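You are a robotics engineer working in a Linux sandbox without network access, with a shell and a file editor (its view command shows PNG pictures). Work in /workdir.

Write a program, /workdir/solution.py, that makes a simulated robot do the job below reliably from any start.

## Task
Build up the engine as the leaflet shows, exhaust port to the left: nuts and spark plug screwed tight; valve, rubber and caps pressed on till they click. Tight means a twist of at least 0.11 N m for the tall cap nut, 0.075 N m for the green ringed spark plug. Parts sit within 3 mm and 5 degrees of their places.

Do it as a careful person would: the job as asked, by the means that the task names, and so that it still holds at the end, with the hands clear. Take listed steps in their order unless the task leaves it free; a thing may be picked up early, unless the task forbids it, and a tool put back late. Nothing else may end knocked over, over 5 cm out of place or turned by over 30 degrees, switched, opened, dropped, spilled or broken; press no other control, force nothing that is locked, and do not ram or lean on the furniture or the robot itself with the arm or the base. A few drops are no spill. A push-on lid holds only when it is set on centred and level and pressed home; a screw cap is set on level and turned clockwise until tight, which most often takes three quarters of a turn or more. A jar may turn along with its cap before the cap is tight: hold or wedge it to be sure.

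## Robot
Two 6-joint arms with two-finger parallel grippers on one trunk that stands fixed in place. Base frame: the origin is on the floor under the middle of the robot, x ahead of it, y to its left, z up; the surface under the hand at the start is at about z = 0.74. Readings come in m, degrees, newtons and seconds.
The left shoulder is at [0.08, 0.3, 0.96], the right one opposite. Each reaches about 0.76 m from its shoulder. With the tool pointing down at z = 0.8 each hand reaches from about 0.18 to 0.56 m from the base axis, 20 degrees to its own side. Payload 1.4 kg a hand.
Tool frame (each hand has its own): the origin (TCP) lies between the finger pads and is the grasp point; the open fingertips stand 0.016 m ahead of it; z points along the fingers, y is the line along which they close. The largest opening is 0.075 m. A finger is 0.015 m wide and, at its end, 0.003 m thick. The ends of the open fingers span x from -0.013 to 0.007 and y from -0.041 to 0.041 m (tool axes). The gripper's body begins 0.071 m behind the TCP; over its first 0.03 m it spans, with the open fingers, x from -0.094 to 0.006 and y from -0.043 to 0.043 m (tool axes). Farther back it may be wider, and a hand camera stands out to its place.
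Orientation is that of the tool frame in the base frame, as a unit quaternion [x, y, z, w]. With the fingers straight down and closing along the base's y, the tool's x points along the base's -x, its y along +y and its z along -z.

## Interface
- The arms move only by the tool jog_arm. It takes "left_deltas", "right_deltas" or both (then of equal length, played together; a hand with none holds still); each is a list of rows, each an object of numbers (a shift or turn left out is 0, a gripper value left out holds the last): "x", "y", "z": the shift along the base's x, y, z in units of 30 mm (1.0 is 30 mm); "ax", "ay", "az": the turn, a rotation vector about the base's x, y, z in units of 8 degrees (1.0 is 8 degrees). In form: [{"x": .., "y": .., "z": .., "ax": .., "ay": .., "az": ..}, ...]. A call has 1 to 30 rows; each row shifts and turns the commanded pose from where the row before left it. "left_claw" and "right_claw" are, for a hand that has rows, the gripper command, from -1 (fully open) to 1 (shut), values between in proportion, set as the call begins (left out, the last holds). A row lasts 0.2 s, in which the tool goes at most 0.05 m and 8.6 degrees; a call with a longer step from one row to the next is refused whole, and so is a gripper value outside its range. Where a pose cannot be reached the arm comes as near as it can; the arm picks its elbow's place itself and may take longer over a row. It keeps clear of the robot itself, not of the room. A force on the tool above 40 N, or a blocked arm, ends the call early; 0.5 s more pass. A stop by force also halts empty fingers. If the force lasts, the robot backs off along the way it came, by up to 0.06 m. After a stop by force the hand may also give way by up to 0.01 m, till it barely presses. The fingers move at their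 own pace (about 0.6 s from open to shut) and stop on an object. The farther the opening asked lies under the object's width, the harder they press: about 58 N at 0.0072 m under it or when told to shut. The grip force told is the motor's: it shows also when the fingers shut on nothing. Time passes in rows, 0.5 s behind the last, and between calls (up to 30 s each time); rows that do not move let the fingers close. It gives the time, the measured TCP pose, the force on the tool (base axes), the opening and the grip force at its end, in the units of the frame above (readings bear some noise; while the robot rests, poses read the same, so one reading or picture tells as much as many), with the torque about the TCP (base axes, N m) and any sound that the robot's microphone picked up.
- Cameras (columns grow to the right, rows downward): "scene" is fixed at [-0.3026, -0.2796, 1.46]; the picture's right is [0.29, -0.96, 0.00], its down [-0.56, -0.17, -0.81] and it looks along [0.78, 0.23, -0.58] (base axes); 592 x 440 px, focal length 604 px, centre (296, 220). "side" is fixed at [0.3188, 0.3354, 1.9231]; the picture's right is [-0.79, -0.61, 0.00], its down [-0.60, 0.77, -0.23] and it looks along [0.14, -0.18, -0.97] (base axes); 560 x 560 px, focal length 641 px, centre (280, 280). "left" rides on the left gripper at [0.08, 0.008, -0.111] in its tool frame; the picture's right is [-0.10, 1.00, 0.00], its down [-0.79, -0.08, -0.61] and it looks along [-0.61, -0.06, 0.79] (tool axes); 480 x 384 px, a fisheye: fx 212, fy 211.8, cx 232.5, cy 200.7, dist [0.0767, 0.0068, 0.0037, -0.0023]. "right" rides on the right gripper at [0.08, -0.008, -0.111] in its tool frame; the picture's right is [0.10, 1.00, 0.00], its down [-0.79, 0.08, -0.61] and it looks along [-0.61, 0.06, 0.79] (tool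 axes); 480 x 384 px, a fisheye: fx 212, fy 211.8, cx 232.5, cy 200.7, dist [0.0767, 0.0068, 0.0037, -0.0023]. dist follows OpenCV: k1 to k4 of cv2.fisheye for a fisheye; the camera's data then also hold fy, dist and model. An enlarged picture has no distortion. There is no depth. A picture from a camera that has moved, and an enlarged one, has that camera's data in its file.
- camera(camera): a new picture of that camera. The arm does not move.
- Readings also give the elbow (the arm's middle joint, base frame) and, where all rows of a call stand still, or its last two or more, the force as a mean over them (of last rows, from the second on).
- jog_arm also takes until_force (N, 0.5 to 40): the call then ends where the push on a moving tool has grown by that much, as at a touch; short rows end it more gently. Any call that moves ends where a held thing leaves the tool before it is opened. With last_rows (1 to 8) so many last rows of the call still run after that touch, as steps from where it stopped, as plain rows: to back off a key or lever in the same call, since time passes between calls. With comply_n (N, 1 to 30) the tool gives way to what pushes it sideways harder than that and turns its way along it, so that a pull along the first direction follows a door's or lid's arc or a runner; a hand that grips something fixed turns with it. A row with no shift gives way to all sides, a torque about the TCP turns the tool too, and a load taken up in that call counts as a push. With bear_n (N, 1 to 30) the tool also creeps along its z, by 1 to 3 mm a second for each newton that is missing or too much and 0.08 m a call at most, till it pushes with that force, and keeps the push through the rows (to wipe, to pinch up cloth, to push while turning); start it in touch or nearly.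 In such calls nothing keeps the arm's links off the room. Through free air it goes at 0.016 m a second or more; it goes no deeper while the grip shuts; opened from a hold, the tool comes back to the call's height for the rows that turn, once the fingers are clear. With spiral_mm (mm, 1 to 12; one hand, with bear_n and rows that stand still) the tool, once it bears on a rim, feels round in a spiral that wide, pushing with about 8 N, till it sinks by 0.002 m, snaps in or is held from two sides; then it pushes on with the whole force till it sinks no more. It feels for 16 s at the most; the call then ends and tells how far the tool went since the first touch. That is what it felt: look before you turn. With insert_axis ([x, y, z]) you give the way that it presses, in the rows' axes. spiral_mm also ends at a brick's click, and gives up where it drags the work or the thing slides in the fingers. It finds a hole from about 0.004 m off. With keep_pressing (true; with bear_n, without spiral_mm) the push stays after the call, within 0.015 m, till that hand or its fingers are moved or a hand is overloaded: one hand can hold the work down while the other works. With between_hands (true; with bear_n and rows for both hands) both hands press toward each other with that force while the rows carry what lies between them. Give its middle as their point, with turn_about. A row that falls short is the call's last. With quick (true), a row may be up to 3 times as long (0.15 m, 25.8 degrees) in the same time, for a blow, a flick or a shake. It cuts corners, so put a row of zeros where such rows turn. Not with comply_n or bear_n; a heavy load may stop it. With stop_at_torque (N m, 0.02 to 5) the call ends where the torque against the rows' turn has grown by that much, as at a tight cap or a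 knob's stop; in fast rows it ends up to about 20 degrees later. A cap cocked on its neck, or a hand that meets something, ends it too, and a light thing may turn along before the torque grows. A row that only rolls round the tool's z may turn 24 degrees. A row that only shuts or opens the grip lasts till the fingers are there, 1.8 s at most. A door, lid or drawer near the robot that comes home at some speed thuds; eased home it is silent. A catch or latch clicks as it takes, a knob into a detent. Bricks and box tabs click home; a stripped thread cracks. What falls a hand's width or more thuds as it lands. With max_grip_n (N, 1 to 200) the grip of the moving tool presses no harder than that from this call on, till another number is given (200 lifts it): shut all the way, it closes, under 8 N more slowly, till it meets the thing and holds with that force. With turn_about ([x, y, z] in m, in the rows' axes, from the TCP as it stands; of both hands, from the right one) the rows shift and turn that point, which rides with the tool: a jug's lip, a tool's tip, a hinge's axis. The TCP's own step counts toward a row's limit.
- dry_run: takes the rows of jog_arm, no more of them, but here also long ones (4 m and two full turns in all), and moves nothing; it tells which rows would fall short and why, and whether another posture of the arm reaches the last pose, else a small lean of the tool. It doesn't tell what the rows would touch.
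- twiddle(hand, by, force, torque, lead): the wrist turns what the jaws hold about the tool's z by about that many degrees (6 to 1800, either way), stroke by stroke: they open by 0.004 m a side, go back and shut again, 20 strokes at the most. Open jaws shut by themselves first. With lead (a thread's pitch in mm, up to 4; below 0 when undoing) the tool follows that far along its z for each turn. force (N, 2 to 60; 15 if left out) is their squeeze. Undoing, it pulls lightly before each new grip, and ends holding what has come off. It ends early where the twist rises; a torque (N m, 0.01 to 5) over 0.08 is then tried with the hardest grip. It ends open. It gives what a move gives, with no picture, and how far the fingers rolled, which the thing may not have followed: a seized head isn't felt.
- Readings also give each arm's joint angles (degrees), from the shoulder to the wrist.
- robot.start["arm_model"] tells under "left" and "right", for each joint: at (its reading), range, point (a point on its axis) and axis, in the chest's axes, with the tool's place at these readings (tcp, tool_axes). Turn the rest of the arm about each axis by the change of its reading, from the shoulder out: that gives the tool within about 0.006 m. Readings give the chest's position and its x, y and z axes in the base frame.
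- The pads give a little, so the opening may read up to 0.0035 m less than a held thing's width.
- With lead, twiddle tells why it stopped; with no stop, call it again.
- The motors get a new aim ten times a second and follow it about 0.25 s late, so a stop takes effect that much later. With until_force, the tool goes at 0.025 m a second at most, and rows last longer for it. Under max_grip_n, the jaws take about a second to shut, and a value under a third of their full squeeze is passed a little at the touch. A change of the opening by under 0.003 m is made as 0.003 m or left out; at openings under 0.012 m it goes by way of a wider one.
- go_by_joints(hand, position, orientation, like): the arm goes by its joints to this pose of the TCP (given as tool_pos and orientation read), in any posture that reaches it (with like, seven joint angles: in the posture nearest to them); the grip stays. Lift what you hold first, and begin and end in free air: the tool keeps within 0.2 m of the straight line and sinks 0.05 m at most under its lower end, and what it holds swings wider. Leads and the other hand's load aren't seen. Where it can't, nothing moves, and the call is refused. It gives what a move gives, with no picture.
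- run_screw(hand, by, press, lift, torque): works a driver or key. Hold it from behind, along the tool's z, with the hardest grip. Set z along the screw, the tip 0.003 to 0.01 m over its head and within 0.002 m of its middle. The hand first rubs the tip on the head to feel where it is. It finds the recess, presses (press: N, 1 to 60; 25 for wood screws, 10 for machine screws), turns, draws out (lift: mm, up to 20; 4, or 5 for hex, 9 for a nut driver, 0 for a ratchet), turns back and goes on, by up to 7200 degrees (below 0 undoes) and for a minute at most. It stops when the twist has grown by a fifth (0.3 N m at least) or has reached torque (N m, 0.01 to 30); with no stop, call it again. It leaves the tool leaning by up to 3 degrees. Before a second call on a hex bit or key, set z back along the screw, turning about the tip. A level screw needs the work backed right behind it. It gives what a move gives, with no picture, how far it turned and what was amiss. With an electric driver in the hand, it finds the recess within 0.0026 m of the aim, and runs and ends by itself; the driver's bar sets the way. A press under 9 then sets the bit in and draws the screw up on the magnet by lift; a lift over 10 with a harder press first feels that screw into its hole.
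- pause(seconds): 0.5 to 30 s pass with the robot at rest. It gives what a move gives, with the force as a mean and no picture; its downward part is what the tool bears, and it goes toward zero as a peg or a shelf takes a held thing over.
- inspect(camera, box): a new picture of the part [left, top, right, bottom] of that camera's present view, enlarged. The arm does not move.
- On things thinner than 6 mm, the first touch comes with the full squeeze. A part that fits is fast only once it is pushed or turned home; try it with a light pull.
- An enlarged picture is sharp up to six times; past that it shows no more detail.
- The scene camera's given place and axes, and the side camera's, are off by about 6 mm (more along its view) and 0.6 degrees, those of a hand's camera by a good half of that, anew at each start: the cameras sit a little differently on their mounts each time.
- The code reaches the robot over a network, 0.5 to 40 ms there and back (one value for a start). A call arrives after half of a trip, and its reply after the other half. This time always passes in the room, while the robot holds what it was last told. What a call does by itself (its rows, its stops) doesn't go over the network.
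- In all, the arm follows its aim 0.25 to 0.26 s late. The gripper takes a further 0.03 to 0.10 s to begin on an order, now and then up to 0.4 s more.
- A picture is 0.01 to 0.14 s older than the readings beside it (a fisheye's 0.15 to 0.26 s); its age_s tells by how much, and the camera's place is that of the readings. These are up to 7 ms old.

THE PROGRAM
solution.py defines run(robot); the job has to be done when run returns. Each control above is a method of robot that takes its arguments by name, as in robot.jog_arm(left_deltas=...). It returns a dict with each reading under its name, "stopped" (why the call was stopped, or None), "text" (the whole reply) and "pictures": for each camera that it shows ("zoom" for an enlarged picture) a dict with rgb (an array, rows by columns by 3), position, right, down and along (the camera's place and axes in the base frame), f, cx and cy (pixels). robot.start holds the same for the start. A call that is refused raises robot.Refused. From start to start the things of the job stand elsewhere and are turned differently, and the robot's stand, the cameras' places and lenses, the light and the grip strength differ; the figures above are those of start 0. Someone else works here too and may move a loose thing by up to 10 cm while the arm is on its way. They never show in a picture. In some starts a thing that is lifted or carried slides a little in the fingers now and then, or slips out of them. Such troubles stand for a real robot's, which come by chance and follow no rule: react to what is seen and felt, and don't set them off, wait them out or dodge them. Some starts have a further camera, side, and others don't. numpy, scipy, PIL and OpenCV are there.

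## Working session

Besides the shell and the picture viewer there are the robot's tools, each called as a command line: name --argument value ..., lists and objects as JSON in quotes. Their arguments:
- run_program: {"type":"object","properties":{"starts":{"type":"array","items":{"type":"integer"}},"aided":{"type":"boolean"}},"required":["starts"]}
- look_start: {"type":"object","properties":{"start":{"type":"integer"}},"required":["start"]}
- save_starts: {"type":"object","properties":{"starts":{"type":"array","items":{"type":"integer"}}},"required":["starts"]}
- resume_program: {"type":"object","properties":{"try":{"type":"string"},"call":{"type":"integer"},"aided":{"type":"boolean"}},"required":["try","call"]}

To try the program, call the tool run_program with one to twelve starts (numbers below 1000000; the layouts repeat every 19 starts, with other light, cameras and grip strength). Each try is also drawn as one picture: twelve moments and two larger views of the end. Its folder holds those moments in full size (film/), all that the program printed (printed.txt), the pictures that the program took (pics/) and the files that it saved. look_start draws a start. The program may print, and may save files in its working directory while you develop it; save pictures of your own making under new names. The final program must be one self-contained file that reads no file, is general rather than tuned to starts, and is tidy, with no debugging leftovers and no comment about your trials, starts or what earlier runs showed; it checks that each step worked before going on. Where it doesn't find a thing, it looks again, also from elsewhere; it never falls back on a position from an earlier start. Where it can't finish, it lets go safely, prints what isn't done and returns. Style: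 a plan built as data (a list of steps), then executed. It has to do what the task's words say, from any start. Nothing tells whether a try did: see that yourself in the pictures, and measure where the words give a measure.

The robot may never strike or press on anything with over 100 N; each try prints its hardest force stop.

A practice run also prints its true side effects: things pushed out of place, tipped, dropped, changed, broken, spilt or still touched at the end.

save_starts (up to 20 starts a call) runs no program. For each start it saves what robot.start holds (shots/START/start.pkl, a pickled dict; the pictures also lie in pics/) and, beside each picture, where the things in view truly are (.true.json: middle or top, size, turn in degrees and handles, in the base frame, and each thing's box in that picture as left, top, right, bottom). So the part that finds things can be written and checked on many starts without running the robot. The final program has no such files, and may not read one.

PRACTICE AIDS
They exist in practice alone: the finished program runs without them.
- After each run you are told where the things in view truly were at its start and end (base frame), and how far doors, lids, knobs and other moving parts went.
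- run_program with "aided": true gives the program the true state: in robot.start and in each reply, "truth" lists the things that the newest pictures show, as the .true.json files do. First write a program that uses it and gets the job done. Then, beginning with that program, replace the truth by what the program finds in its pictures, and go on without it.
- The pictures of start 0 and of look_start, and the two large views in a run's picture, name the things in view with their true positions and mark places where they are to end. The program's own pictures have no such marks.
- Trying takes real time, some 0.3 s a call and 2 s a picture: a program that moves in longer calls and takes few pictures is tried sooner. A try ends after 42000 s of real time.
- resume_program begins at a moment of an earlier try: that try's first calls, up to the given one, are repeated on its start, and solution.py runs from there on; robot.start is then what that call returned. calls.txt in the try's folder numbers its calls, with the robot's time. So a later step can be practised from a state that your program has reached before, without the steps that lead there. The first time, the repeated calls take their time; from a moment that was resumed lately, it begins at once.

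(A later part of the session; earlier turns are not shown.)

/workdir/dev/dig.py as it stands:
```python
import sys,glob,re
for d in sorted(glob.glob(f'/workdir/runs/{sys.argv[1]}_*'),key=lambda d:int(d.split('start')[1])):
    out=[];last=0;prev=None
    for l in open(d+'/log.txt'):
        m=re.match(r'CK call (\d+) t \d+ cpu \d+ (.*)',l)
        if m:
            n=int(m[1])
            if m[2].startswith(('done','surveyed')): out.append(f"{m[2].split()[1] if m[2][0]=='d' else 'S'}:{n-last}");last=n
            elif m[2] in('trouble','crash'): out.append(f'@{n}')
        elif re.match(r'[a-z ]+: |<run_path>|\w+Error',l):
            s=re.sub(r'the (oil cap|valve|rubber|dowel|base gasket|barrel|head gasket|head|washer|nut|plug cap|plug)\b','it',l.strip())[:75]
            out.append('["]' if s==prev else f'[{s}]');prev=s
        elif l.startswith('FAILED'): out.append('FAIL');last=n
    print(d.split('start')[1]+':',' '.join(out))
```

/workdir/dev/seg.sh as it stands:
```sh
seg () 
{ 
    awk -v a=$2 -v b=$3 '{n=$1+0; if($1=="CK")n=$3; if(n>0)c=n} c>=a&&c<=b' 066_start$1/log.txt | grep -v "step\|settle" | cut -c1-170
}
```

run_program --starts '[20,21,22,23,24,25,28,30,33,34,36,37]'

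```text
start 20: the program ran to its end; ended at 1216 s after 1019 calls; force stops 0; side effects: none; picture: runs/069_start20/film.png
truly, at the start (base frame, m): base gasket middle [0.28, 0.121, 0.755], turned -85.0 degrees; copper head gasket middle [0.269, 0.241, 0.755], turned -85.0 degrees; finned barrel middle [0.415, 0.088, 0.777], turned -66.0 degrees; cylinder head middle [0.431, 0.293, 0.756], turned -84.0 degrees; hollow dowel middle [0.527, -0.141, 0.748], turned -106.0 degrees; hollow dowel middle [0.515, -0.236, 0.748], turned 165.0 degrees; thick washer middle [0.2, -0.032, 0.756], turned -92.0 degrees; thick washer middle [0.199, -0.082, 0.756], turned -92.0 degrees; thick washer middle [0.197, -0.132, 0.756], turned -92.0 degrees; thick washer middle [0.196, -0.182, 0.756], turned -92.0 degrees; tall cap nut middle [0.31, 0.04, 0.747], turned -117.0 degrees; tall cap nut middle [0.268, -0.111, 0.754], turned 87.0 degrees; tall cap nut middle [0.33, -0.179, 0.753], turned 160.0 degrees; tall cap nut middle [0.238, -0.184, 0.761], turned -92.0 degrees; green ringed spark plug middle [0.359, -0.291, 0.751], turned -48.0 degrees; plug cap middle [0.526, -0.278, 0.75], turned -17.0 degrees
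truly, at the end (base frame, m): base gasket middle [0.389, -0.09, 0.833], turned -1.0 degrees; copper head gasket middle [0.39, -0.091, 0.898], turned 0.0 degrees; finned barrel middle [0.39, -0.079, 0.86], turned -90.0 degrees; cylinder head middle [0.391, -0.09, 0.915], turned -90.0 degrees; hollow dowel middle [0.419, -0.119, 0.835], turned -101.0 degrees; hollow dowel middle [0.361, -0.061, 0.835], turned -136.0 degrees; thick washer middle [0.2, -0.032, 0.756], turned -92.0 degrees; thick washer middle [0.199, -0.082, 0.756], turned -92.0 degrees; thick washer middle [0.197, -0.132, 0.756], turned -92.0 degrees; thick washer middle [0.196, -0.182, 0.756], turned -92.0 degrees; tall cap nut middle [0.31, 0.04, 0.747], turned -117.0 degrees; tall cap nut middle [0.268, -0.111, 0.754], turned 87.0 degrees; tall cap nut middle [0.33, -0.179, 0.753], turned 160.0 degrees; tall cap nut middle [0.238, -0.184, 0.761], turned -92.0 degrees; green ringed spark plug middle [0.359, -0.291, 0.751], turned -48.0 degrees; plug cap middle [0.526, -0.278, 0.75], turned -17.0 degrees
FAILED [(9, 'washer'), (10, 'washer'), (11, 'washer')]
END 11 [(9, 'washer'), (10, 'washer'), (11, 'washer')]

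start 21: the program ran to its end; ended at 3177 s after 2308 calls; force stops 0; side effects: none; picture: runs/069_start21/film.png
truly, at the start (base frame, m): base gasket middle [0.362, 0.07, 0.755], turned -90.0 degrees; copper head gasket middle [0.362, 0.19, 0.755], turned -90.0 degrees; finned barrel middle [0.56, -0.003, 0.777], turned -106.0 degrees; cylinder head middle [0.535, 0.171, 0.756], turned 133.0 degrees; hollow dowel middle [0.435, 0.264, 0.748], turned -134.0 degrees; hollow dowel middle [0.602, -0.404, 0.748], turned 145.0 degrees; thick washer middle [0.358, -0.075, 0.756], turned -90.0 degrees; thick washer middle [0.358, -0.125, 0.756], turned -90.0 degrees; thick washer middle [0.358, -0.175, 0.756], turned -90.0 degrees; thick washer middle [0.358, -0.225, 0.756], turned -90.0 degrees; tall cap nut middle [0.316, -0.056, 0.747], turned -10.0 degrees; tall cap nut middle [0.443, -0.1, 0.751], turned 112.0 degrees; tall cap nut middle [0.455, -0.188, 0.747], turned 177.0 degrees; tall cap nut middle [0.307, -0.313, 0.747], turned 61.0 degrees; green ringed spark plug middle [0.506, -0.37, 0.75], turned -115.0 degrees; plug cap middle [0.708, -0.264, 0.75], turned 58.0 degrees
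truly, at the end (base frame, m): base gasket middle [0.539, -0.14, 0.833], turned -90.0 degrees; copper head gasket middle [0.54, -0.14, 0.898], turned -91.0 degrees; finned barrel middle [0.54, -0.129, 0.86], turned -90.0 degrees; cylinder head middle [0.54, -0.14, 0.915], turned 89.0 degrees; hollow dowel middle [0.511, -0.111, 0.835], turned 164.0 degrees; thick washer middle [0.569, -0.112, 0.912], turned -26.0 degrees; thick washer middle [0.511, -0.169, 0.912], turned -4.0 degrees; thick washer middle [0.569, -0.17, 0.912], turned -12.0 degrees; thick washer middle [0.511, -0.112, 0.912], turned -7.0 degrees; tall cap nut middle [0.511, -0.169, 0.926], turned 66.0 degrees; tall cap nut middle [0.569, -0.111, 0.926], turned -166.0 degrees; tall cap nut middle [0.569, -0.169, 0.926], turned 176.0 degrees; tall cap nut middle [0.511, -0.111, 0.926], turned 75.0 degrees; green ringed spark plug middle [0.54, -0.14, 0.934], turned -61.0 degrees; plug cap middle [0.54, -0.14, 0.962], turned -65.0 degrees; reed valve middle [0.54, -0.226, 0.824], turned -90.0 degrees
CK call 2303 t 3169 cpu 294 done 19 plug cap
END 19 []

start 22: the program ran to its end; ended at 3662 s after 2889 calls; force stops 0; side effects: none; picture: runs/069_start22/film.png
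truly, at the start (base frame, m): base gasket middle [0.545, 0.183, 0.755], turned -135.0 degrees; copper head gasket middle [0.629, 0.268, 0.755], turned -135.0 degrees; finned barrel middle [0.611, 0.067, 0.777], turned 57.0 degrees; cylinder head middle [0.796, 0.238, 0.756], turned 16.0 degrees; hollow dowel middle [0.53, 0.286, 0.748], turned -59.0 degrees; hollow dowel middle [0.425, -0.334, 0.748], turned -166.0 degrees; thick washer middle [0.412, 0.118, 0.756], turned -135.0 degrees; thick washer middle [0.377, 0.083, 0.756], turned -135.0 degrees; thick washer middle [0.342, 0.047, 0.756], turned -135.0 degrees; thick washer middle [0.306, 0.012, 0.756], turned -135.0 degrees; tall cap nut middle [0.476, 0.084, 0.754], turned 12.0 degrees; tall cap nut middle [0.377, 0.161, 0.747], turned -179.0 degrees; tall cap nut middle [0.371, 0.018, 0.761], turned -135.0 degrees; tall cap nut middle [0.294, 0.071, 0.747], turned 97.0 degrees; green ringed spark plug middle [0.469, -0.172, 0.756], turned -149.0 degrees; plug cap middle [0.373, -0.232, 0.75], turned 113.0 degrees
truly, at the end (base frame, m): base gasket middle [0.494, -0.057, 0.833], turned -136.0 degrees; copper head gasket middle [0.495, -0.056, 0.898], turned -135.0 degrees; finned barrel middle [0.503, -0.049, 0.86], turned -135.0 degrees; cylinder head middle [0.496, -0.057, 0.915], turned 45.0 degrees; hollow dowel middle [0.495, -0.016, 0.835], turned -102.0 degrees; hollow dowel middle [0.495, -0.098, 0.835], turned -168.0 degrees; thick washer middle [0.536, -0.057, 0.912], turned -169.0 degrees; thick washer middle [0.454, -0.057, 0.912], turned -48.0 degrees; thick washer middle [0.495, -0.098, 0.912], turned -52.0 degrees; thick washer middle [0.495, -0.016, 0.912], turned -71.0 degrees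; tall cap nut middle [0.495, -0.016, 0.926], turned 147.0 degrees; tall cap nut middle [0.454, -0.057, 0.926], turned 65.0 degrees; tall cap nut middle [0.495, -0.098, 0.926], turned -164.0 degrees; tall cap nut middle [0.536, -0.057, 0.926], turned 160.0 degrees; green ringed spark plug middle [0.496, -0.057, 0.934], turned -136.0 degrees; plug cap middle [0.496, -0.057, 0.962], turned 166.0 degrees
CK call 2886 t 3655 cpu 402 done 19 plug cap
END 19 [(14, 'nut')]

start 23: the program ran to its end; ended at 793 s after 674 calls; force stops 1, the hardest at 45 N; side effects: engine barrel is still touched; picture: runs/069_start23/film.png
truly, at the start (base frame, m): base gasket middle [0.569, 0.177, 0.755], turned -125.0 degrees; copper head gasket middle [0.637, 0.275, 0.755], turned -125.0 degrees; finned barrel middle [0.659, -0.001, 0.777], turned -9.0 degrees; cylinder head middle [0.751, 0.141, 0.756], turned -94.0 degrees; hollow dowel middle [0.561, 0.042, 0.748], turned -7.0 degrees; hollow dowel middle [0.341, 0.056, 0.748], turned 175.0 degrees; thick washer middle [0.448, 0.083, 0.756], turned -135.0 degrees; thick washer middle [0.412, 0.047, 0.756], turned -135.0 degrees; thick washer middle [0.377, 0.012, 0.756], turned -135.0 degrees; thick washer middle [0.342, -0.023, 0.756], turned -135.0 degrees; tall cap nut middle [0.433, 0.14, 0.747], turned 21.0 degrees; tall cap nut middle [0.442, 0.018, 0.761], turned -135.0 degrees; tall cap nut middle [0.421, -0.037, 0.754], turned -42.0 degrees; tall cap nut middle [0.373, -0.082, 0.754], turned -158.0 degrees; green ringed spark plug middle [0.326, -0.17, 0.75], turned 35.0 degrees; plug cap middle [0.509, -0.366, 0.75], turned -61.0 degrees
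truly, at the end (base frame, m): base gasket middle [0.53, -0.091, 0.833], turned -135.0 degrees; copper head gasket middle [0.637, 0.275, 0.755], turned -125.0 degrees; finned barrel middle [0.643, 0.036, 0.781], turned -24.0 degrees; cylinder head middle [0.751, 0.141, 0.756], turned -94.0 degrees; hollow dowel middle [0.53, -0.133, 0.835], turned 11.0 degrees; hollow dowel middle [0.53, -0.05, 0.835], turned 171.0 degrees; thick washer middle [0.448, 0.083, 0.756], turned -135.0 degrees; thick washer middle [0.412, 0.047, 0.756], turned -135.0 degrees; thick washer middle [0.377, 0.012, 0.756], turned -135.0 degrees; thick washer middle [0.342, -0.023, 0.756], turned -135.0 degrees; tall cap nut middle [0.433, 0.14, 0.747], turned 21.0 degrees; tall cap nut middle [0.442, 0.018, 0.761], turned -135.0 degrees; tall cap nut middle [0.421, -0.037, 0.754], turned -42.0 degrees; tall cap nut middle [0.373, -0.082, 0.754], turned -158.0 degrees; green ringed spark plug middle [0.326, -0.17, 0.75], turned 35.0 degrees; plug cap middle [0.509, -0.366, 0.75], turned -61.0 degrees
<run_path>.Trouble: the left arm cannot reach
CK call 674 t 793 cpu 127 crash

start 24: the program ran to its end; ended at 3921 s after 2906 calls; force stops 0; side effects: none; picture: runs/069_start24/film.png
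truly, at the start (base frame, m): base gasket middle [0.587, 0.174, 0.755], turned -144.0 degrees; copper head gasket middle [0.684, 0.245, 0.755], turned -144.0 degrees; finned barrel middle [0.633, -0.012, 0.777], turned -121.0 degrees; cylinder head middle [0.759, 0.124, 0.756], turned 81.0 degrees; hollow dowel middle [0.257, -0.061, 0.748], turned -103.0 degrees; hollow dowel middle [0.55, -0.25, 0.748], turned 63.0 degrees; thick washer middle [0.448, 0.083, 0.756], turned -135.0 degrees; thick washer middle [0.412, 0.047, 0.756], turned -135.0 degrees; thick washer middle [0.377, 0.012, 0.756], turned -135.0 degrees; thick washer middle [0.342, -0.023, 0.756], turned -135.0 degrees; tall cap nut middle [0.513, 0.073, 0.754], turned 154.0 degrees; tall cap nut middle [0.483, -0.014, 0.747], turned -33.0 degrees; tall cap nut middle [0.329, 0.041, 0.747], turned -77.0 degrees; tall cap nut middle [0.384, -0.076, 0.754], turned -83.0 degrees; green ringed spark plug middle [0.502, -0.309, 0.75], turned -168.0 degrees; plug cap middle [0.213, -0.22, 0.75], turned -144.0 degrees
truly, at the end (base frame, m): base gasket middle [0.531, -0.091, 0.833], turned -135.0 degrees; copper head gasket middle [0.531, -0.091, 0.898], turned -135.0 degrees; finned barrel middle [0.538, -0.084, 0.86], turned -135.0 degrees; cylinder head middle [0.531, -0.092, 0.915], turned 44.0 degrees; hollow dowel middle [0.531, -0.051, 0.835], turned -61.0 degrees; hollow dowel middle [0.531, -0.133, 0.835], turned 65.0 degrees; thick washer middle [0.489, -0.092, 0.912], turned -66.0 degrees; thick washer middle [0.572, -0.092, 0.912], turned 11.0 degrees; thick washer middle [0.531, -0.133, 0.912], turned -55.0 degrees; thick washer middle [0.531, -0.051, 0.912], turned -77.0 degrees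; tall cap nut middle [0.489, -0.092, 0.926], turned 43.0 degrees; tall cap nut middle [0.53, -0.051, 0.926], turned 77.0 degrees; tall cap nut middle [0.571, -0.092, 0.926], turned 77.0 degrees; tall cap nut middle [0.53, -0.133, 0.926], turned 37.0 degrees; green ringed spark plug middle [0.531, -0.092, 0.934], turned 135.0 degrees; plug cap middle [0.531, -0.092, 0.962], turned -138.0 degrees
CK call 2902 t 3914 cpu 327 done 19 plug cap
END 19 [(0, 'oil cap')]

start 25: the program ran to its end; ended at 2966 s after 2054 calls; force stops 0; side effects: none; picture: runs/069_start25/film.png
truly, at the start (base frame, m): base gasket middle [0.515, 0.145, 0.755], turned -140.0 degrees; copper head gasket middle [0.606, 0.223, 0.755], turned -140.0 degrees; finned barrel middle [0.597, -0.013, 0.777], turned 123.0 degrees; cylinder head middle [0.759, 0.074, 0.756], turned -122.0 degrees; hollow dowel middle [0.563, -0.162, 0.754], turned 31.0 degrees; thick washer middle [0.412, 0.047, 0.756], turned -135.0 degrees; thick washer middle [0.377, 0.012, 0.756], turned -135.0 degrees; thick washer middle [0.342, -0.023, 0.756], turned -135.0 degrees; thick washer middle [0.306, -0.059, 0.756], turned -135.0 degrees; tall cap nut middle [0.442, 0.018, 0.761], turned -135.0 degrees; tall cap nut middle [0.407, -0.018, 0.761], turned -135.0 degrees; tall cap nut middle [0.371, -0.053, 0.761], turned -135.0 degrees; tall cap nut middle [0.287, -0.153, 0.747], turned 59.0 degrees; green ringed spark plug middle [0.266, -0.195, 0.75], turned 88.0 degrees; plug cap middle [0.522, -0.4, 0.75], turned -20.0 degrees; reed valve middle [0.553, -0.252, 0.762], turned -102.0 degrees
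truly, at the end (base frame, m): base gasket middle [0.495, -0.127, 0.833], turned -134.0 degrees; copper head gasket middle [0.495, -0.127, 0.898], turned -135.0 degrees; finned barrel middle [0.503, -0.12, 0.86], turned -135.0 degrees; cylinder head middle [0.495, -0.127, 0.915], turned -136.0 degrees; hollow dowel middle [0.495, -0.169, 0.835], turned -40.0 degrees; thick washer middle [0.536, -0.127, 0.912], turned -37.0 degrees; thick washer middle [0.454, -0.127, 0.912], turned -46.0 degrees; thick washer middle [0.495, -0.168, 0.912], turned -56.0 degrees; thick washer middle [0.495, -0.086, 0.912], turned -54.0 degrees; tall cap nut middle [0.536, -0.127, 0.926], turned -164.0 degrees; tall cap nut middle [0.495, -0.086, 0.926], turned -146.0 degrees; tall cap nut middle [0.495, -0.168, 0.926], turned -150.0 degrees; tall cap nut middle [0.454, -0.127, 0.926], turned 128.0 degrees; green ringed spark plug middle [0.495, -0.127, 0.934], turned -135.0 degrees; plug cap middle [0.495, -0.127, 0.962], turned -179.0 degrees; reed valve middle [0.434, -0.188, 0.824], turned -135.0 degrees
CK call 2051 t 2958 cpu 272 done 19 plug cap
END 19 [(0, 'oil cap')]

start 28: the program ran to its end; ended at 3071 s after 2135 calls; force stops 0; side effects: none; picture: runs/069_start28/film.png
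truly, at the start (base frame, m): base gasket middle [0.32, 0.125, 0.755], turned -105.0 degrees; copper head gasket middle [0.351, 0.241, 0.755], turned -105.0 degrees; finned barrel middle [0.511, 0.103, 0.777], turned 93.0 degrees; cylinder head middle [0.511, 0.3, 0.756], turned -16.0 degrees; hollow dowel middle [0.662, 0.052, 0.748], turned -68.0 degrees; hollow dowel middle [0.408, -0.37, 0.748], turned -119.0 degrees; thick washer middle [0.308, -0.025, 0.756], turned -90.0 degrees; thick washer middle [0.308, -0.075, 0.756], turned -90.0 degrees; thick washer middle [0.308, -0.125, 0.756], turned -90.0 degrees; thick washer middle [0.308, -0.175, 0.756], turned -90.0 degrees; tall cap nut middle [0.392, -0.057, 0.752], turned 65.0 degrees; tall cap nut middle [0.405, -0.104, 0.747], turned -170.0 degrees; tall cap nut middle [0.35, -0.125, 0.761], turned -90.0 degrees; tall cap nut middle [0.293, -0.274, 0.747], turned -171.0 degrees; green ringed spark plug middle [0.586, -0.253, 0.75], turned -114.0 degrees; plug cap middle [0.474, -0.322, 0.75], turned -133.0 degrees
truly, at the end (base frame, m): base gasket middle [0.49, -0.09, 0.833], turned -90.0 degrees; copper head gasket middle [0.49, -0.089, 0.898], turned -90.0 degrees; finned barrel middle [0.49, -0.079, 0.86], turned -90.0 degrees; cylinder head middle [0.489, -0.09, 0.915], turned -90.0 degrees; hollow dowel middle [0.461, -0.061, 0.835], turned -34.0 degrees; hollow dowel middle [0.519, -0.119, 0.835], turned -41.0 degrees; thick washer middle [0.519, -0.062, 0.912], turned -52.0 degrees; thick washer middle [0.46, -0.119, 0.912], turned -27.0 degrees; thick washer middle [0.519, -0.119, 0.912], turned -78.0 degrees; thick washer middle [0.461, -0.061, 0.912], turned -21.0 degrees; tall cap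 nut middle [0.519, -0.061, 0.926], turned 135.0 degrees; tall cap nut middle [0.519, -0.119, 0.926], turned 42.0 degrees; tall cap nut middle [0.461, -0.061, 0.926], turned -58.0 degrees; tall cap nut middle [0.461, -0.119, 0.926], turned 115.0 degrees; green ringed spark plug middle [0.489, -0.09, 0.934], turned -106.0 degrees; plug cap middle [0.489, -0.09, 0.962], turned -89.0 degrees
CK call 2132 t 3063 cpu 275 done 19 plug cap
END 19 []

start 30: the program ran to its end; ended at 3533 s after 2469 calls; force stops 0; side effects: none; picture: runs/069_start30/film.png
truly, at the start (base frame, m): base gasket middle [0.545, 0.182, 0.755], turned -135.0 degrees; copper head gasket middle [0.631, 0.266, 0.755], turned -135.0 degrees; finned barrel middle [0.638, 0.054, 0.777], turned 82.0 degrees; cylinder head middle [0.807, 0.23, 0.756], turned -84.0 degrees; hollow dowel middle [0.443, 0.21, 0.748], turned -46.0 degrees; hollow dowel middle [0.26, -0.03, 0.756], turned -85.0 degrees; thick washer middle [0.412, 0.118, 0.756], turned -135.0 degrees; thick washer middle [0.377, 0.083, 0.756], turned -135.0 degrees; thick washer middle [0.342, 0.047, 0.756], turned -135.0 degrees; thick washer middle [0.306, 0.012, 0.756], turned -135.0 degrees; tall cap nut middle [0.461, 0.061, 0.754], turned 119.0 degrees; tall cap nut middle [0.354, 0.139, 0.747], turned -13.0 degrees; tall cap nut middle [0.374, -0.022, 0.754], turned -112.0 degrees; tall cap nut middle [0.23, -0.099, 0.747], turned 80.0 degrees; green ringed spark plug middle [0.29, -0.294, 0.791], turned -121.0 degrees; plug cap middle [0.276, -0.196, 0.75], turned -126.0 degrees
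truly, at the end (base frame, m): base gasket middle [0.495, -0.056, 0.833], turned -135.0 degrees; copper head gasket middle [0.495, -0.056, 0.898], turned -135.0 degrees; finned barrel middle [0.503, -0.049, 0.86], turned -135.0 degrees; cylinder head middle [0.495, -0.056, 0.915], turned -135.0 degrees; hollow dowel middle [0.495, -0.015, 0.835], turned -60.0 degrees; hollow dowel middle [0.495, -0.097, 0.835], turned -136.0 degrees; thick washer middle [0.454, -0.056, 0.912], turned 170.0 degrees; thick washer middle [0.535, -0.057, 0.912], turned -27.0 degrees; thick washer middle [0.495, -0.097, 0.912], turned -99.0 degrees; thick washer middle [0.494, -0.016, 0.912], turned 113.0 degrees; tall cap nut middle [0.495, -0.016, 0.926], turned 20.0 degrees; tall cap nut middle [0.536, -0.057, 0.926], turned -22.0 degrees; tall cap nut middle [0.495, -0.098, 0.926], turned 121.0 degrees; tall cap nut middle [0.454, -0.057, 0.926], turned 37.0 degrees; green ringed spark plug middle [0.495, -0.056, 0.934], turned -18.0 degrees; plug cap middle [0.495, -0.056, 0.962], turned 168.0 degrees
CK call 2467 t 3529 cpu 339 done 19 plug cap
END 19 []

start 33: the program ran to its end; ended at 661 s after 576 calls; force stops 0; side effects: engine barrel is still touched; picture: runs/069_start33/film.png
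truly, at the start (base frame, m): base gasket middle [0.521, 0.106, 0.755], turned -141.0 degrees; copper head gasket middle [0.615, 0.182, 0.755], turned -141.0 degrees; finned barrel middle [0.652, 0.009, 0.777], turned -103.0 degrees; cylinder head middle [0.77, 0.098, 0.756], turned 45.0 degrees; hollow dowel middle [0.677, 0.29, 0.748], turned -165.0 degrees; hollow dowel middle [0.547, -0.214, 0.748], turned 101.0 degrees; thick washer middle [0.382, 0.042, 0.756], turned -138.0 degrees; thick washer middle [0.345, 0.008, 0.756], turned -138.0 degrees; thick washer middle [0.308, -0.025, 0.756], turned -138.0 degrees; thick washer middle [0.27, -0.059, 0.756], turned -138.0 degrees; tall cap nut middle [0.583, -0.11, 0.753], turned -104.0 degrees; tall cap nut middle [0.416, -0.053, 0.746], turned -73.0 degrees; tall cap nut middle [0.39, -0.111, 0.75], turned 50.0 degrees; tall cap nut middle [0.314, -0.115, 0.754], turned 26.0 degrees; green ringed spark plug middle [0.395, -0.451, 0.749], turned -180.0 degrees; plug cap middle [0.465, -0.337, 0.75], turned -145.0 degrees
truly, at the end (base frame, m): base gasket middle [0.494, -0.127, 0.833], turned -135.0 degrees; copper head gasket middle [0.615, 0.182, 0.755], turned -141.0 degrees; finned barrel middle [0.736, 0.296, 0.785], turned -81.0 degrees; cylinder head middle [0.77, 0.098, 0.756], turned 45.0 degrees; hollow dowel middle [0.495, -0.087, 0.835], turned 169.0 degrees; hollow dowel middle [0.495, -0.168, 0.835], turned 85.0 degrees; thick washer middle [0.382, 0.042, 0.756], turned -138.0 degrees; thick washer middle [0.345, 0.008, 0.756], turned -138.0 degrees; thick washer middle [0.308, -0.025, 0.756], turned -138.0 degrees; thick washer middle [0.27, -0.059, 0.756], turned -138.0 degrees; tall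 cap nut middle [0.583, -0.11, 0.753], turned -104.0 degrees; tall cap nut middle [0.416, -0.053, 0.746], turned -73.0 degrees; tall cap nut middle [0.39, -0.111, 0.75], turned 50.0 degrees; tall cap nut middle [0.314, -0.115, 0.754], turned 26.0 degrees; green ringed spark plug middle [0.395, -0.451, 0.749], turned -180.0 degrees; plug cap middle [0.465, -0.337, 0.75], turned -145.0 degrees
<run_path>.Trouble: the left arm was stopped: stopped in row 7 (left hand): the arm was blocked; the commanded pose is now the measured one
CK call 576 t 661 cpu 116 crash

start 34: the program ran to its end; ended at 3295 s after 2365 calls; force stops 0; side effects: none; picture: runs/069_start34/film.png
truly, at the start (base frame, m): base gasket middle [0.488, 0.161, 0.755], turned -136.0 degrees; copper head gasket middle [0.574, 0.244, 0.755], turned -136.0 degrees; finned barrel middle [0.596, 0.02, 0.777], turned 38.0 degrees; cylinder head middle [0.733, 0.165, 0.756], turned -20.0 degrees; hollow dowel middle [0.533, 0.07, 0.748], turned 50.0 degrees; hollow dowel middle [0.395, 0.058, 0.756], turned -108.0 degrees; thick washer middle [0.377, 0.083, 0.756], turned -135.0 degrees; thick washer middle [0.342, 0.047, 0.756], turned -135.0 degrees; thick washer middle [0.306, 0.012, 0.756], turned -135.0 degrees; thick washer middle [0.271, -0.023, 0.756], turned -135.0 degrees; tall cap nut middle [0.479, 0.054, 0.747], turned 40.0 degrees; tall cap nut middle [0.398, -0.002, 0.754], turned 63.0 degrees; tall cap nut middle [0.336, -0.018, 0.761], turned -135.0 degrees; tall cap nut middle [0.186, -0.09, 0.747], turned -40.0 degrees; green ringed spark plug middle [0.319, -0.358, 0.75], turned 125.0 degrees; plug cap middle [0.466, -0.219, 0.75], turned -110.0 degrees
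truly, at the end (base frame, m): base gasket middle [0.46, -0.091, 0.833], turned -135.0 degrees; copper head gasket middle [0.46, -0.091, 0.898], turned -135.0 degrees; finned barrel middle [0.467, -0.084, 0.86], turned -135.0 degrees; cylinder head middle [0.46, -0.092, 0.915], turned -135.0 degrees; hollow dowel middle [0.46, -0.051, 0.835], turned 35.0 degrees; hollow dowel middle [0.46, -0.133, 0.835], turned -77.0 degrees; thick washer middle [0.5, -0.092, 0.912], turned -55.0 degrees; thick washer middle [0.419, -0.091, 0.912], turned -54.0 degrees; thick washer middle [0.46, -0.134, 0.912], turned -47.0 degrees; thick washer middle [0.46, -0.05, 0.912], turned 139.0 degrees; tall cap nut middle [0.419, -0.092, 0.926], turned 52.0 degrees; tall cap nut middle [0.46, -0.133, 0.926], turned 106.0 degrees; tall cap nut middle [0.46, -0.051, 0.926], turned -154.0 degrees; tall cap nut middle [0.501, -0.092, 0.926], turned 131.0 degrees; green ringed spark plug middle [0.46, -0.092, 0.934], turned 0.0 degrees; plug cap middle [0.46, -0.092, 0.962], turned -95.0 degrees
CK call 2361 t 3289 cpu 307 done 19 plug cap
END 19 [(2, 'rubber')]

start 36: the program ran to its end; ended at 3967 s after 2941 calls; force stops 0; side effects: none; picture: runs/069_start36/film.png
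truly, at the start (base frame, m): base gasket middle [0.564, 0.176, 0.755], turned -132.0 degrees; copper head gasket middle [0.644, 0.265, 0.755], turned -132.0 degrees; finned barrel middle [0.657, 0.091, 0.777], turned -158.0 degrees; cylinder head middle [0.774, 0.239, 0.756], turned -49.0 degrees; hollow dowel middle [0.401, -0.021, 0.748], turned -176.0 degrees; hollow dowel middle [0.527, 0.095, 0.748], turned -114.0 degrees; thick washer middle [0.412, 0.118, 0.756], turned -135.0 degrees; thick washer middle [0.377, 0.083, 0.756], turned -135.0 degrees; thick washer middle [0.342, 0.047, 0.756], turned -135.0 degrees; thick washer middle [0.306, 0.012, 0.756], turned -135.0 degrees; tall cap nut middle [0.477, 0.206, 0.747], turned -99.0 degrees; tall cap nut middle [0.348, 0.102, 0.751], turned 20.0 degrees; tall cap nut middle [0.312, 0.087, 0.747], turned 65.0 degrees; tall cap nut middle [0.372, -0.077, 0.752], turned 137.0 degrees; green ringed spark plug middle [0.467, -0.225, 0.749], turned -10.0 degrees; plug cap middle [0.204, -0.087, 0.75], turned -151.0 degrees
truly, at the end (base frame, m): base gasket middle [0.495, -0.057, 0.833], turned -136.0 degrees; copper head gasket middle [0.495, -0.056, 0.898], turned -135.0 degrees; finned barrel middle [0.503, -0.049, 0.86], turned -135.0 degrees; cylinder head middle [0.495, -0.057, 0.915], turned -136.0 degrees; hollow dowel middle [0.495, -0.098, 0.835], turned -101.0 degrees; hollow dowel middle [0.495, -0.016, 0.835], turned -125.0 degrees; thick washer middle [0.536, -0.057, 0.912], turned 174.0 degrees; thick washer middle [0.454, -0.056, 0.912], turned -80.0 degrees; thick washer middle [0.495, -0.098, 0.912], turned -55.0 degrees; thick washer middle [0.496, -0.015, 0.912], turned -77.0 degrees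; tall cap nut middle [0.536, -0.057, 0.932], turned 129.0 degrees; tall cap nut middle [0.495, -0.016, 0.926], turned 52.0 degrees; tall cap nut middle [0.454, -0.057, 0.926], turned 52.0 degrees; tall cap nut middle [0.495, -0.098, 0.926], turned 171.0 degrees; green ringed spark plug middle [0.495, -0.057, 0.934], turned -75.0 degrees; plug cap middle [0.204, -0.087, 0.75], turned -151.0 degrees
FAILED [(0, 'oil cap'), (16, 'nut'), (18, 'plug cap')]
END 18 [(0, 'oil cap'), (16, 'nut'), (18, 'plug cap')]

start 37: the program ran to its end; ended at 3025 s after 2125 calls; force stops 0; side effects: none; picture: runs/069_start37/film.png
truly, at the start (base frame, m): base gasket middle [0.352, 0.232, 0.755], turned -79.0 degrees; copper head gasket middle [0.33, 0.349, 0.755], turned -79.0 degrees; finned barrel middle [0.641, -0.035, 0.777], turned -178.0 degrees; cylinder head middle [0.481, 0.403, 0.756], turned 16.0 degrees; hollow dowel middle [0.352, 0.037, 0.756], turned -62.0 degrees; thick washer middle [0.308, 0.075, 0.756], turned -90.0 degrees; thick washer middle [0.308, 0.025, 0.756], turned -90.0 degrees; thick washer middle [0.308, -0.025, 0.756], turned -90.0 degrees; thick washer middle [0.308, -0.075, 0.756], turned -90.0 degrees; tall cap nut middle [0.383, 0.042, 0.754], turned -104.0 degrees; tall cap nut middle [0.249, 0.004, 0.747], turned 149.0 degrees; tall cap nut middle [0.346, -0.243, 0.747], turned 138.0 degrees; tall cap nut middle [0.42, -0.093, 0.753], turned -128.0 degrees; green ringed spark plug middle [0.477, -0.233, 0.749], turned 71.0 degrees; plug cap middle [0.559, -0.224, 0.75], turned -36.0 degrees; reed valve middle [0.711, -0.244, 0.762], turned 76.0 degrees
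truly, at the end (base frame, m): base gasket middle [0.49, 0.01, 0.833], turned -91.0 degrees; copper head gasket middle [0.49, 0.011, 0.898], turned -90.0 degrees; finned barrel middle [0.49, 0.02, 0.86], turned -90.0 degrees; cylinder head middle [0.49, 0.009, 0.915], turned 90.0 degrees; hollow dowel middle [0.519, -0.019, 0.835], turned -34.0 degrees; thick washer middle [0.519, 0.039, 0.912], turned -128.0 degrees; thick washer middle [0.461, -0.019, 0.912], turned -144.0 degrees; thick washer middle [0.519, -0.019, 0.912], turned -58.0 degrees; thick washer middle [0.461, 0.039, 0.912], turned 81.0 degrees; tall cap nut middle [0.461, 0.039, 0.926], turned 148.0 degrees; tall cap nut middle [0.519, 0.039, 0.926], turned 10.0 degrees; tall cap nut middle [0.461, -0.019, 0.926], turned 126.0 degrees; tall cap nut middle [0.519, -0.019, 0.926], turned 139.0 degrees; green ringed spark plug middle [0.49, 0.009, 0.934], turned 119.0 degrees; plug cap middle [0.49, 0.009, 0.962], turned -8.0 degrees; reed valve middle [0.49, -0.076, 0.824], turned 90.0 degrees
CK call 2120 t 3016 cpu 279 done 19 plug cap
END 19 []
```

```bash
cd /workdir/dev; python3 dig.py 069 | cut -c1-900; sed -i 's/066_/${RUN:-069}_/' seg.sh; cat seg.sh; rm -rf ../runs/066_*/pics ../runs/068*/pics; df -h /workdir | tail -1
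```

```text
20: S:156 1:70 2:61 3:75 4:71 5:54 6:55 7:112 8:78 9:56 [washer: it is not where it was] @804 [washer: the left arm was stopped: out of reach] @846 [washer: it is not where it was] @865 FAIL ["] @908 [washer: the right arm was stopped: out of reach] @942 [washer: it is not where it was] @960 FAIL ["] @976 ["] @1010 [washer: the right arm was stopped: out of reach] @1017 FAIL
21: S:123 1:62 2:62 3:62 4:59 5:74 6:86 7:115 8:66 9:55 [washer: the right arm cannot reach] @917 10:232 11:54 12:59 13:58 14:202 15:199 16:205 17:195 18:164 [plug cap: the right arm was stopped: stopped in row 8 (right hand): the hel] @2156 19:171
22: S:106 1:101 2:65 3:66 4:47 5:57 6:84 [barrel: the right arm was stopped: stopped in row 9 (right hand): the held ] @594 [barrel: the right arm was stopped: stopped in row 11 (right hand): the arm ] @633 7:222 8:73 9:92 [washer: it does not go on] @1153 10:304 [washer: the right arm was stopped: out of reach] @1232 [washer: it does not go on] @1474 11:329 ["] @1736 12:267 13:68 14:153 [nut: the fingers have missed it in a stroke] @2211 ["] @2238 ["] @2265 FAIL 16:210 17:182 18:178 19:51
23: S:140 1:122 2:67 3:63 4:54 [dowel: it is not where it was] @462 5:110 6:69 [barrel: the left arm was stopped: stopped in row 12 (left hand): the arm wa] @655 [barrel: the left arm was stopped: stopped in row 8 (left hand): the arm was] @659 [barrel: the left arm was stopped: stopped in row 6 (left hand): the arm was] @662 FAIL [try: script(ROBOT,STATE)] [<run_path>.Trouble: the left arm cannot reach] @674
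24: S:105 [oil cap: no oil cap is to be found] @237 ["] @336 ["] @448 FAIL 2:66 3:57 4:60 5:76 6:72 7:212 8:48 9:85 [washer: it does not go on] @1256 [washer: the fingers have missed it] @1293 10:227 11:66 [washer: it does not go on] @1554 [washer: the right arm was stopped: stopped in row 5 (right hand): the held ] @1592 12:266 13:70 [nut: the right arm was stopped: stopped in row 5 (right hand): the held thi] @1842 14:204 [nut: the fingers have missed it in a stroke] @2151 ["] @2169 15:286 16:161 ["] @2520 17:274 18:124 19:100
25: S:101 [oil cap: the right arm was stopped: out of reach] @115 ["] @130 ["] @146 FAIL 2:70 3:66 4:51 5:113 6:78 7:86 8:68 9:106 10:53 11:49 12:57 [washer: it does not go on] @1088 13:208 14:165 15:162 16:200 17:174 18:143 19:56
28: S:129 1:56 2:81 3:63 4:55 5:73 6:67 7:193 8:87 9:64 10:70 [washer: the right arm was stopped: out of reach] @956 11:80 12:65 13:70 14:225 15:169 16:172 17:198 18:141 19:74
30: S:95 1:63 2:85 3:57 4:55 5:63 6:66 [barrel: the right arm was stopped: stopped in row 30 (right hand): the arm ] @518 7:135 8:56 [head: the fingers have missed it] @697 [head: the left arm was stopped: stopped in row 6 (left hand): the held thin] @777 9:167 [washer: it does not go on] @977 10:306 11:50 ["] @1340 [washer: the right arm was stopped: stopped in row 20 (right hand): the held] @1379 12:279 13:68 14:170 15:183 16:163 17:204 18:128 19:74
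33: S:104 1:67 2:70 [rubber: the right arm was stopped: out of reach] @252 ["] @265 ["] @281 FAIL 4:55 5:57 6:60 [barrel: it cannot be made out over its seat] @533 [barrel: the left arm was stopped: stopped in row 25 (left hand): the arm wa] @536 [barrel: the left arm was stopped: stopped in row 12 (left hand): the arm wa] @573 FAIL [try: script(ROBOT,STATE)] [<run_path>.Trouble: the left arm was stopped: stopped in row 7 (left hand):] @576
34: S:105 1:103 2:66 [rubber: it is not where it was] @290 [rubber: the right arm was stopped: out of reach] @301 [rubber: it is not where it was] @318 FAIL 4:56 5:60 6:62 7:177 8:66 9:87 10:135 11:66 12:65 [washer: it does not go on] @1233 13:210 14:187 15:197 16:159 [nut: the right arm was stopped: out of reach] @1862 ["] @1878 17:238 [plug: the right arm was stopped: stopped in row 4 (right hand): the held th] @2110 18:206 19:72
36: S:101 [oil cap: no oil cap is to be found] @307 ["] @433 ["] @548 FAIL 2:72 3:76 4:59 5:64 6:75 7:168 8:67 9:146 [washer: it does not go on] @1410 10:202 11:67 12:55 13:52 14:183 15:197 16:162 [nut: the fingers have missed it in a stroke] @2312 ["] @2329 ["] @2346 FAIL [plug: the right arm was stopped: stopped in row 7 (right hand): the held th] @2402 18:238 [plug cap: no plug cap is to be found] @2722 ["] @2837 ["] @2940 FAIL
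37: S:120 1:56 2:75 3:74 4:68 5:65 6:96 7:145 8:58 9:83 10:58 [washer: it does not go on] @1031 11:197 12:58 13:66 14:156 15:164 16:163 17:172 18:180 19:66
seg () 
{ 
    awk -v a=$2 -v b=$3 '{n=$1+0; if($1=="CK")n=$3; if(n>0)c=n} c>=a&&c<=b' ${RUN:-069}_start$1/log.txt | grep -v "step\|settle" | cut -c1-170
}
/dev/vda        252G   12G   70G  15% /
```

```bash
cd /workdir/runs; grep -h "out of reach" 069_*/replies.txt | cut -c1-330 | awk '{print}' | head -24; for s in 069_*; do echo $s $(grep "out of reach" $s/replies.txt | awk '{print $1}'); done
```

```text
846 jog_arm {'left_deltas': 7} stopped=None | t: 991.6 / left hand out of reach, approached as far as the arm can: row 4 (row 4: the arm would meet the robot's body; short by 0.005 m and 0.0 degrees) / left joints allow a turn about the tool's z of: [0.0, -200.0]
942 jog_arm {'right_deltas': 25} stopped=None | t: 1117.6 / right hand out of reach, approached as far as the arm can: row 2 (row 2: the arm would meet the robot's body; short by 0.01 m and 3.0 degrees) / right joints allow a turn about the tool's z of: [10.0, -210.0]
1017 jog_arm {'right_deltas': 21} stopped=None | t: 1213.1 / right hand out of reach, approached as far as the arm can: row 14 (row 14: the arm can't take that pose from this posture; short by 0.027 m and 7.0 degrees) / right joints allow a turn about the tool's z of: [0.0, 0.0]
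1232 jog_arm {'right_deltas': 10} stopped=None | t: 1296.3 / right hand out of reach, approached as far as the arm can: row 6 (row 6: the arm would meet the robot's body; short by 0.005 m and 0.0 degrees) / right joints allow a turn about the tool's z of: [20.0, 0.0] / stops so far: 1
115 jog_arm {'right_deltas': 7} stopped=None | t: 145.7 / right hand out of reach, approached as far as the arm can: row 2 (row 2: the arm would meet the robot's body; short by 0.004 m and 0.0 degrees) / right joints allow a turn about the tool's z of: [230.0, 0.0]
130 jog_arm {'right_deltas': 6} stopped=None | t: 166.8 / right hand out of reach, approached as far as the arm can: row 2 (row 2: the arm would meet the robot's body; short by 0.007 m and 0.0 degrees) / right joints allow a turn about the tool's z of: [230.0, 0.0]
146 jog_arm {'right_deltas': 6} stopped=None | t: 189.8 / right hand out of reach, approached as far as the arm can: row 3 (row 3: the arm would meet the robot's body; short by 0.007 m and 0.0 degrees) / right joints allow a turn about the tool's z of: [200.0, 0.0]
956 jog_arm {'right_deltas': 6} stopped=None | t: 1037.7 / right hand out of reach, approached as far as the arm can: row 2 (row 2: the arm would meet the robot's body; short by 0.004 m and 1.0 degrees) / right joints allow a turn about the tool's z of: [50.0, 0.0]
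1919 jog_arm {'left_deltas': 3} stopped=None | t: 2476.9 / left hand out of reach, approached as far as the arm can: row 1 (row 1: the arm would meet the robot's body; short by 0.005 m and 3.0 degrees) / left joints allow a turn about the tool's z of: [100.0, 0.0] / stops so far: 2
1920 jog_arm {'left_deltas': 3} stopped=None | t: 2477.7 / left hand out of reach, approached as far as the arm can: row 1 (row 1: the arm would meet the robot's body; short by 0.022 m and 4.0 degrees) / left joints allow a turn about the tool's z of: [100.0, 0.0] / stops so far: 2
1921 jog_arm {'left_deltas': 3} stopped=None | t: 2478.4 / left hand out of reach, approached as far as the arm can: row 1 (row 1: the arm would meet the robot's body; short by 0.026 m and 5.0 degrees) / left joints allow a turn about the tool's z of: [100.0, 0.0] / stops so far: 2
1922 jog_arm {'left_deltas': 3} stopped=None | t: 2479.2 / left hand out of reach, approached as far as the arm can: row 1 (row 1: the arm would meet the robot's body; short by 0.026 m and 5.0 degrees) / left joints allow a turn about the tool's z of: [100.0, 0.0] / stops so far: 2
252 jog_arm {'right_deltas': 5} stopped=None | t: 279.1 / right hand out of reach, approached as far as the arm can: row 2 (row 2: the arm would meet the robot's body; short by 0.011 m and 2.0 degrees) / right joints allow a turn about the tool's z of: [10.0, 0.0] / stops so far: 1
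265 jog_arm {'right_deltas': 26} stopped=None | t: 297.5 / right hand out of reach, approached as far as the arm can: row 23 (row 23: the arm would meet the robot's body; short by 0.013 m and 4.0 degrees) / right joints allow a turn about the tool's z of: [60.0, 0.0] / stops so far: 1
281 jog_arm {'right_deltas': 10} stopped=None | t: 313.3 / right hand out of reach, approached as far as the arm can: row 1 (row 1: the arm would meet the robot's body; short by 0.003 m and 1.0 degrees) / right joints allow a turn about the tool's z of: [10.0, 0.0] / stops so far: 1
301 jog_arm {'right_deltas': 18} stopped=None | t: 323.6 / right hand out of reach, approached as far as the arm can: row 15 (row 15: the arm would meet the robot's body; short by 0.001 m and 7.0 degrees) / right joints allow a turn about the tool's z of: [110.0, 0.0]
1862 jog_arm {'right_deltas': 7} stopped=None | t: 2471.7 / right hand out of reach, approached as far as the arm can: row 3 (row 3: the arm would meet the robot's body; short by 0.004 m and 0.0 degrees) / right joints allow a turn about the tool's z of: [100.0, 0.0]
1878 jog_arm {'right_deltas': 10} stopped=None | t: 2489.7 / right hand out of reach, approached as far as the arm can: row 3 (row 3: the arm would meet the robot's body; short by 0.004 m and 0.0 degrees) / right joints allow a turn about the tool's z of: [0.0, -80.0]
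069_start20 846 942 1017
069_start21
069_start22 1232
069_start23
069_start24
069_start25 115 130 146
069_start28 956
069_start30 1919 1920 1921 1922
069_start33 252 265 281
069_start34 301 1862 1878
069_start36
069_start37
```

```bash
cd /workdir; cat src/d_linkage.py
```

```text
# ---------------------------------------------------------------- an arm's joints

JOINTS = [0, 1, 3, 4, 5, 6]
DOWN = np.diag([-1.0, 1.0, -1.0])
MASSES = np.array([0, 1.47, 0.98, 0.47, 0.4, 0.9])
OFFSET, SAG, PLAY, BASE, MOUNT = (slice(k, k + 6) for k in range(0, 30, 6))
USUAL_ERRORS = np.r_[np.zeros(6), np.array([0, 0.04, 0.1, 0.25, 0.4, 0]) * DEG,
                     np.array([-0.16, -0.06, -0.05, -0.1, -0.15, -0.1]) * DEG, np.zeros(12)]
ERROR_SPREAD = np.r_[np.array([0.5, 0.6, 0.6, 2.5, 1.8, 2.5, 0.01, 0.05, 0.1, 0.25, 0.3, 0.1]) * DEG,
                     np.full(6, 0.1 * DEG), 8 * MM, 4 * MM, 2 * MM, 0.7 * DEG, 1.2 * DEG, 0.01 * DEG,
                     np.full(3, 0.4 * MM), np.full(3, 0.15 * DEG)]


def turns(axis, angles):
    """The matrices that turn about one of the three axes."""
    R = np.zeros(np.shape(angles) + (3, 3))
    i, j = (axis + 1) % 3, (axis + 2) % 3
    R[..., axis, axis] = 1
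    R[..., i, i] = R[..., j, j] = np.cos(angles)
    R[..., j, i] = np.sin(angles)
    R[..., i, j] = -R[..., j, i]
    return R


class Linkage:
    """The geometry of one arm, and the errors of its joint readings as learnt from pictures."""

    def __init__(self, start, side):
        model = start["arm_model"][side]
        rest = np.radians(model["at"])[JOINTS]
        points, axes = np.array(model["point"])[JOINTS], unit(np.array(model["axis"])[JOINTS])
        wrist = points[4] + axes[4] * np.dot(points[5] - points[4], axes[4])
        steps = np.diff(np.vstack([points[:4], wrist]), axis=0)
        self.bars = (steps[:, 2] + 1j * (steps @ np.cross(axes[1], Z))) * np.exp(-1j * np.r_[0, np.cumsum(rest[1:4])])
        self.foot = points[0] + start["chest position"]
        self.tip = np.array(model["tool_axes"]) @ (model["tcp"] - wrist)
        self.limits = np.radians(model["range"])[JOINTS]
        self.limits[0] = -100 * DEG, 100 * DEG
        self.errors, self.spread = USUAL_ERRORS.copy(), np.diag(ERROR_SPREAD ** 2)
        own = self.solve(pose(np.add(model["tcp"], start["chest position"]), np.array(model["tool_axes"]).T))[0]
        self.signs = np.sign(np.sum(self.links(own)[1] * axes, 1))
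        self.zeros = np.round((own - self.signs * rest) / math.pi) * math.pi

    def angles(self, told, position):
        """The joint angles from their rounded readings, refined by the tool's position."""
        q = self.zeros + self.signs * np.radians(told)[JOINTS]
        points, axes, T = self.links(q)
        J = np.cross(axes, T[:3, 3] - points).T
        return q + J.T @ np.linalg.solve(J @ J.T + 0.1 ** 2 * np.eye(3), position - T[:3, 3])

    def links(self, angles):
        """For joint angles (one set or many): a point on each axis, the axes, and the tool's pose."""
        pitch = np.cumsum(angles[..., 1:4], -1)
        flat = self.bars[0] + np.cumsum(self.bars[1:] * np.exp(1j * pitch), -1)
        flat = np.concatenate([0 * flat[..., :1], 0 * flat[..., :1] + self.bars[0], flat, flat[..., -1:]], -1)
        plane = turns(2, angles[..., 0])
        points = self.foot + flat.imag[..., None] * plane[..., None, :, 0] + flat.real[..., None] * Z
        fork = plane @ turns(1, pitch[..., 2] - math.pi)
        T = np.zeros(angles.shape[:-1] + (4, 4))
        T[..., :3, :3] = fork @ turns(0, math.pi / 2 - angles[..., 4]) @ DOWN @ turns(2, angles[..., 5])
        T[..., :3, 3], T[..., 3, 3] = points[..., 5, :] + T[..., :3, :3] @ self.tip, 1
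        across = plane[..., 1]
        return points, np.stack([plane[..., 2], across, across, across, -fork[..., 0], T[..., :3, 2]], -2), T

    def solve(self, T):
        """The joint angles for tool poses, and by what angle they keep clear of their limits."""
        wrist = T[..., :3, 3] - T[..., :3, :3] @ self.tip - self.foot
        swivel = np.arctan2(wrist[..., 1], wrist[..., 0])
        R = turns(2, -swivel) @ T[..., :3, :3]
        pitch = np.arctan2(-R[..., 0, 2], -R[..., 2, 2]) + math.pi
        rest = wrist[..., 2] + 1j * np.hypot(wrist[..., 0], wrist[..., 1]) - self.bars[0]
        rest = rest - self.bars[3] * np.exp(1j * pitch)
        upper, fore = np.abs(self.bars[1:3])
        cosine = (np.abs(rest) ** 2 - upper ** 2 - fore ** 2) / (2 * upper * fore)
        bend = np.arccos(np.clip(cosine, -1, 1))
        elbow = bend - np.angle(self.bars[2] / self.bars[1])
        shoulder = np.angle(rest / (self.bars[1] + self.bars[2] * np.exp(1j * elbow)))
        angles = np.stack([swivel, shoulder, elbow, wrap(pitch - shoulder - elbow),
                           np.arccos(np.clip(R[..., 1, 2], -1, 1)), np.arctan2(R[..., 1, 0], R[..., 1, 1])], -1)
        room = np.minimum(angles - self.limits[:, 0], self.limits[:, 1] - angles).min(-1)
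        spare = upper + fore - np.abs(rest)
        return angles, np.minimum(room, (spare - 4.5 * MM) * DEG / (1.3 * MM))

    def weight(self, angles):
        """The torque of the arm's weight about each joint."""
        points, axes, T = self.links(angles)
        ends = np.concatenate([points[..., 1:, :], (T @ [-0.04, 0, -0.04, 1])[..., None, :3]], -2)
        outer = np.cumsum(MASSES[::-1])[::-1, None]
        moments = np.cumsum((MASSES[:, None] * (points + ends) / 2)[..., ::-1, :], -2)[..., ::-1, :] - outer * points
        return 9.8 * (axes[..., 1] * moments[..., 0] - axes[..., 0] * moments[..., 1])

    def base(self):
        return shifted(about(self.foot, rot(self.errors[BASE][3:])), self.errors[BASE][:3])

    def slip(self, q, slack=0.0):
        """True joint angles less their readings; slack (-1 to 1) is where each motor stands within its play."""
        return self.errors[OFFSET] + self.errors[SAG] * self.weight(q) + self.errors[PLAY] * slack

    def true(self, q, slack=0.0):
        """The links where they truly are at the given readings."""
        points, axes, T = self.links(q + self.slip(q, slack))
        base = self.base()
        return apply(base, points), axes @ base[:3, :3].T, base @ T

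    def readings(self, T):
        """The readings at which the tool truly has these poses, and the room left to the limits."""
        angles, room = self.solve(inv(self.base()) @ T)
        q = angles - self.slip(angles - self.errors[OFFSET])
        return q, np.minimum(room, np.minimum(q - self.limits[:, 0], self.limits[:, 1] - q).min(-1))

    def jacobian(self, q, point=None):
        points, axes, T = self.true(q)
        return np.c_[np.cross(axes, (T[:3, 3] if point is None else point) - points), axes].T

    def influence(self, q, slack):
        """The tool's true pose, and how each error nudges it."""
        T = self.true(q, slack)[2]
        back = np.kron(np.eye(2), T[:3, :3].T)
        J = back @ self.jacobian(q)
        base = np.eye(6)
        base[:3, 3:] = np.cross(np.eye(3), T[:3, 3] - self.foot).T
        return T, np.hstack([J, J * self.weight(q), J * slack, back @ base, np.eye(6)])


def calibrate(sightings, engine, engine_free):
    """Fit the arms' errors, and the engine's place, to hand poses that were seen relative to the engine."""
    linkages = list(dict.fromkeys(s[0] for s in sightings))
    size = len(ERROR_SPREAD)
    sigma = np.r_[np.array([0.05, 0.05, 0.2]) * (1 if engine_free else 1e-7), np.tile(ERROR_SPREAD, len(linkages))]
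    roughness = np.diag(np.r_[np.full(3, 0.5 * MM), np.full(3, 0.1 * DEG)] ** 2)
    for round_number in range(4):
        total = np.diag(sigma ** -2.0)
        push = total @ np.concatenate([np.zeros(3)] + [USUAL_ERRORS - k.errors for k in linkages])
        for linkage, q, slack, seen, spread in sightings:
            T, influence = linkage.influence(q, slack)
            J = np.zeros((6, len(sigma)))
            first = 3 + size * linkages.index(linkage)
            J[:, first:first + size] = influence
            J[:3, :3] = -T[:3, :3].T @ np.c_[X, Y, np.cross(Z, T[:3, 3] - engine.T[:3, 3])]
            J[3:, 2] = -T[2, :3]
            error = between(nudge(T, linkage.errors[MOUNT]), engine.T @ seen)
            weight = np.linalg.inv(spread + roughness)
            if round_number:
                weight /= 1 + error @ weight @ error / 30
            total += J.T @ weight @ J
            push += J.T @ weight @ error
        spread = np.linalg.inv(total * np.outer(sigma, sigma)) * np.outer(sigma, sigma)
        step = spread @ push
        engine.T = pose(engine.T[:3, 3] + [step[0], step[1], 0], rot(Z * step[2]) @ engine.T[:3, :3])
        for k, linkage in enumerate(linkages):
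            own = slice(3 + size * k, 3 + size * (k + 1))
            linkage.errors, linkage.spread = linkage.errors + step[own], spread[own, own]
```

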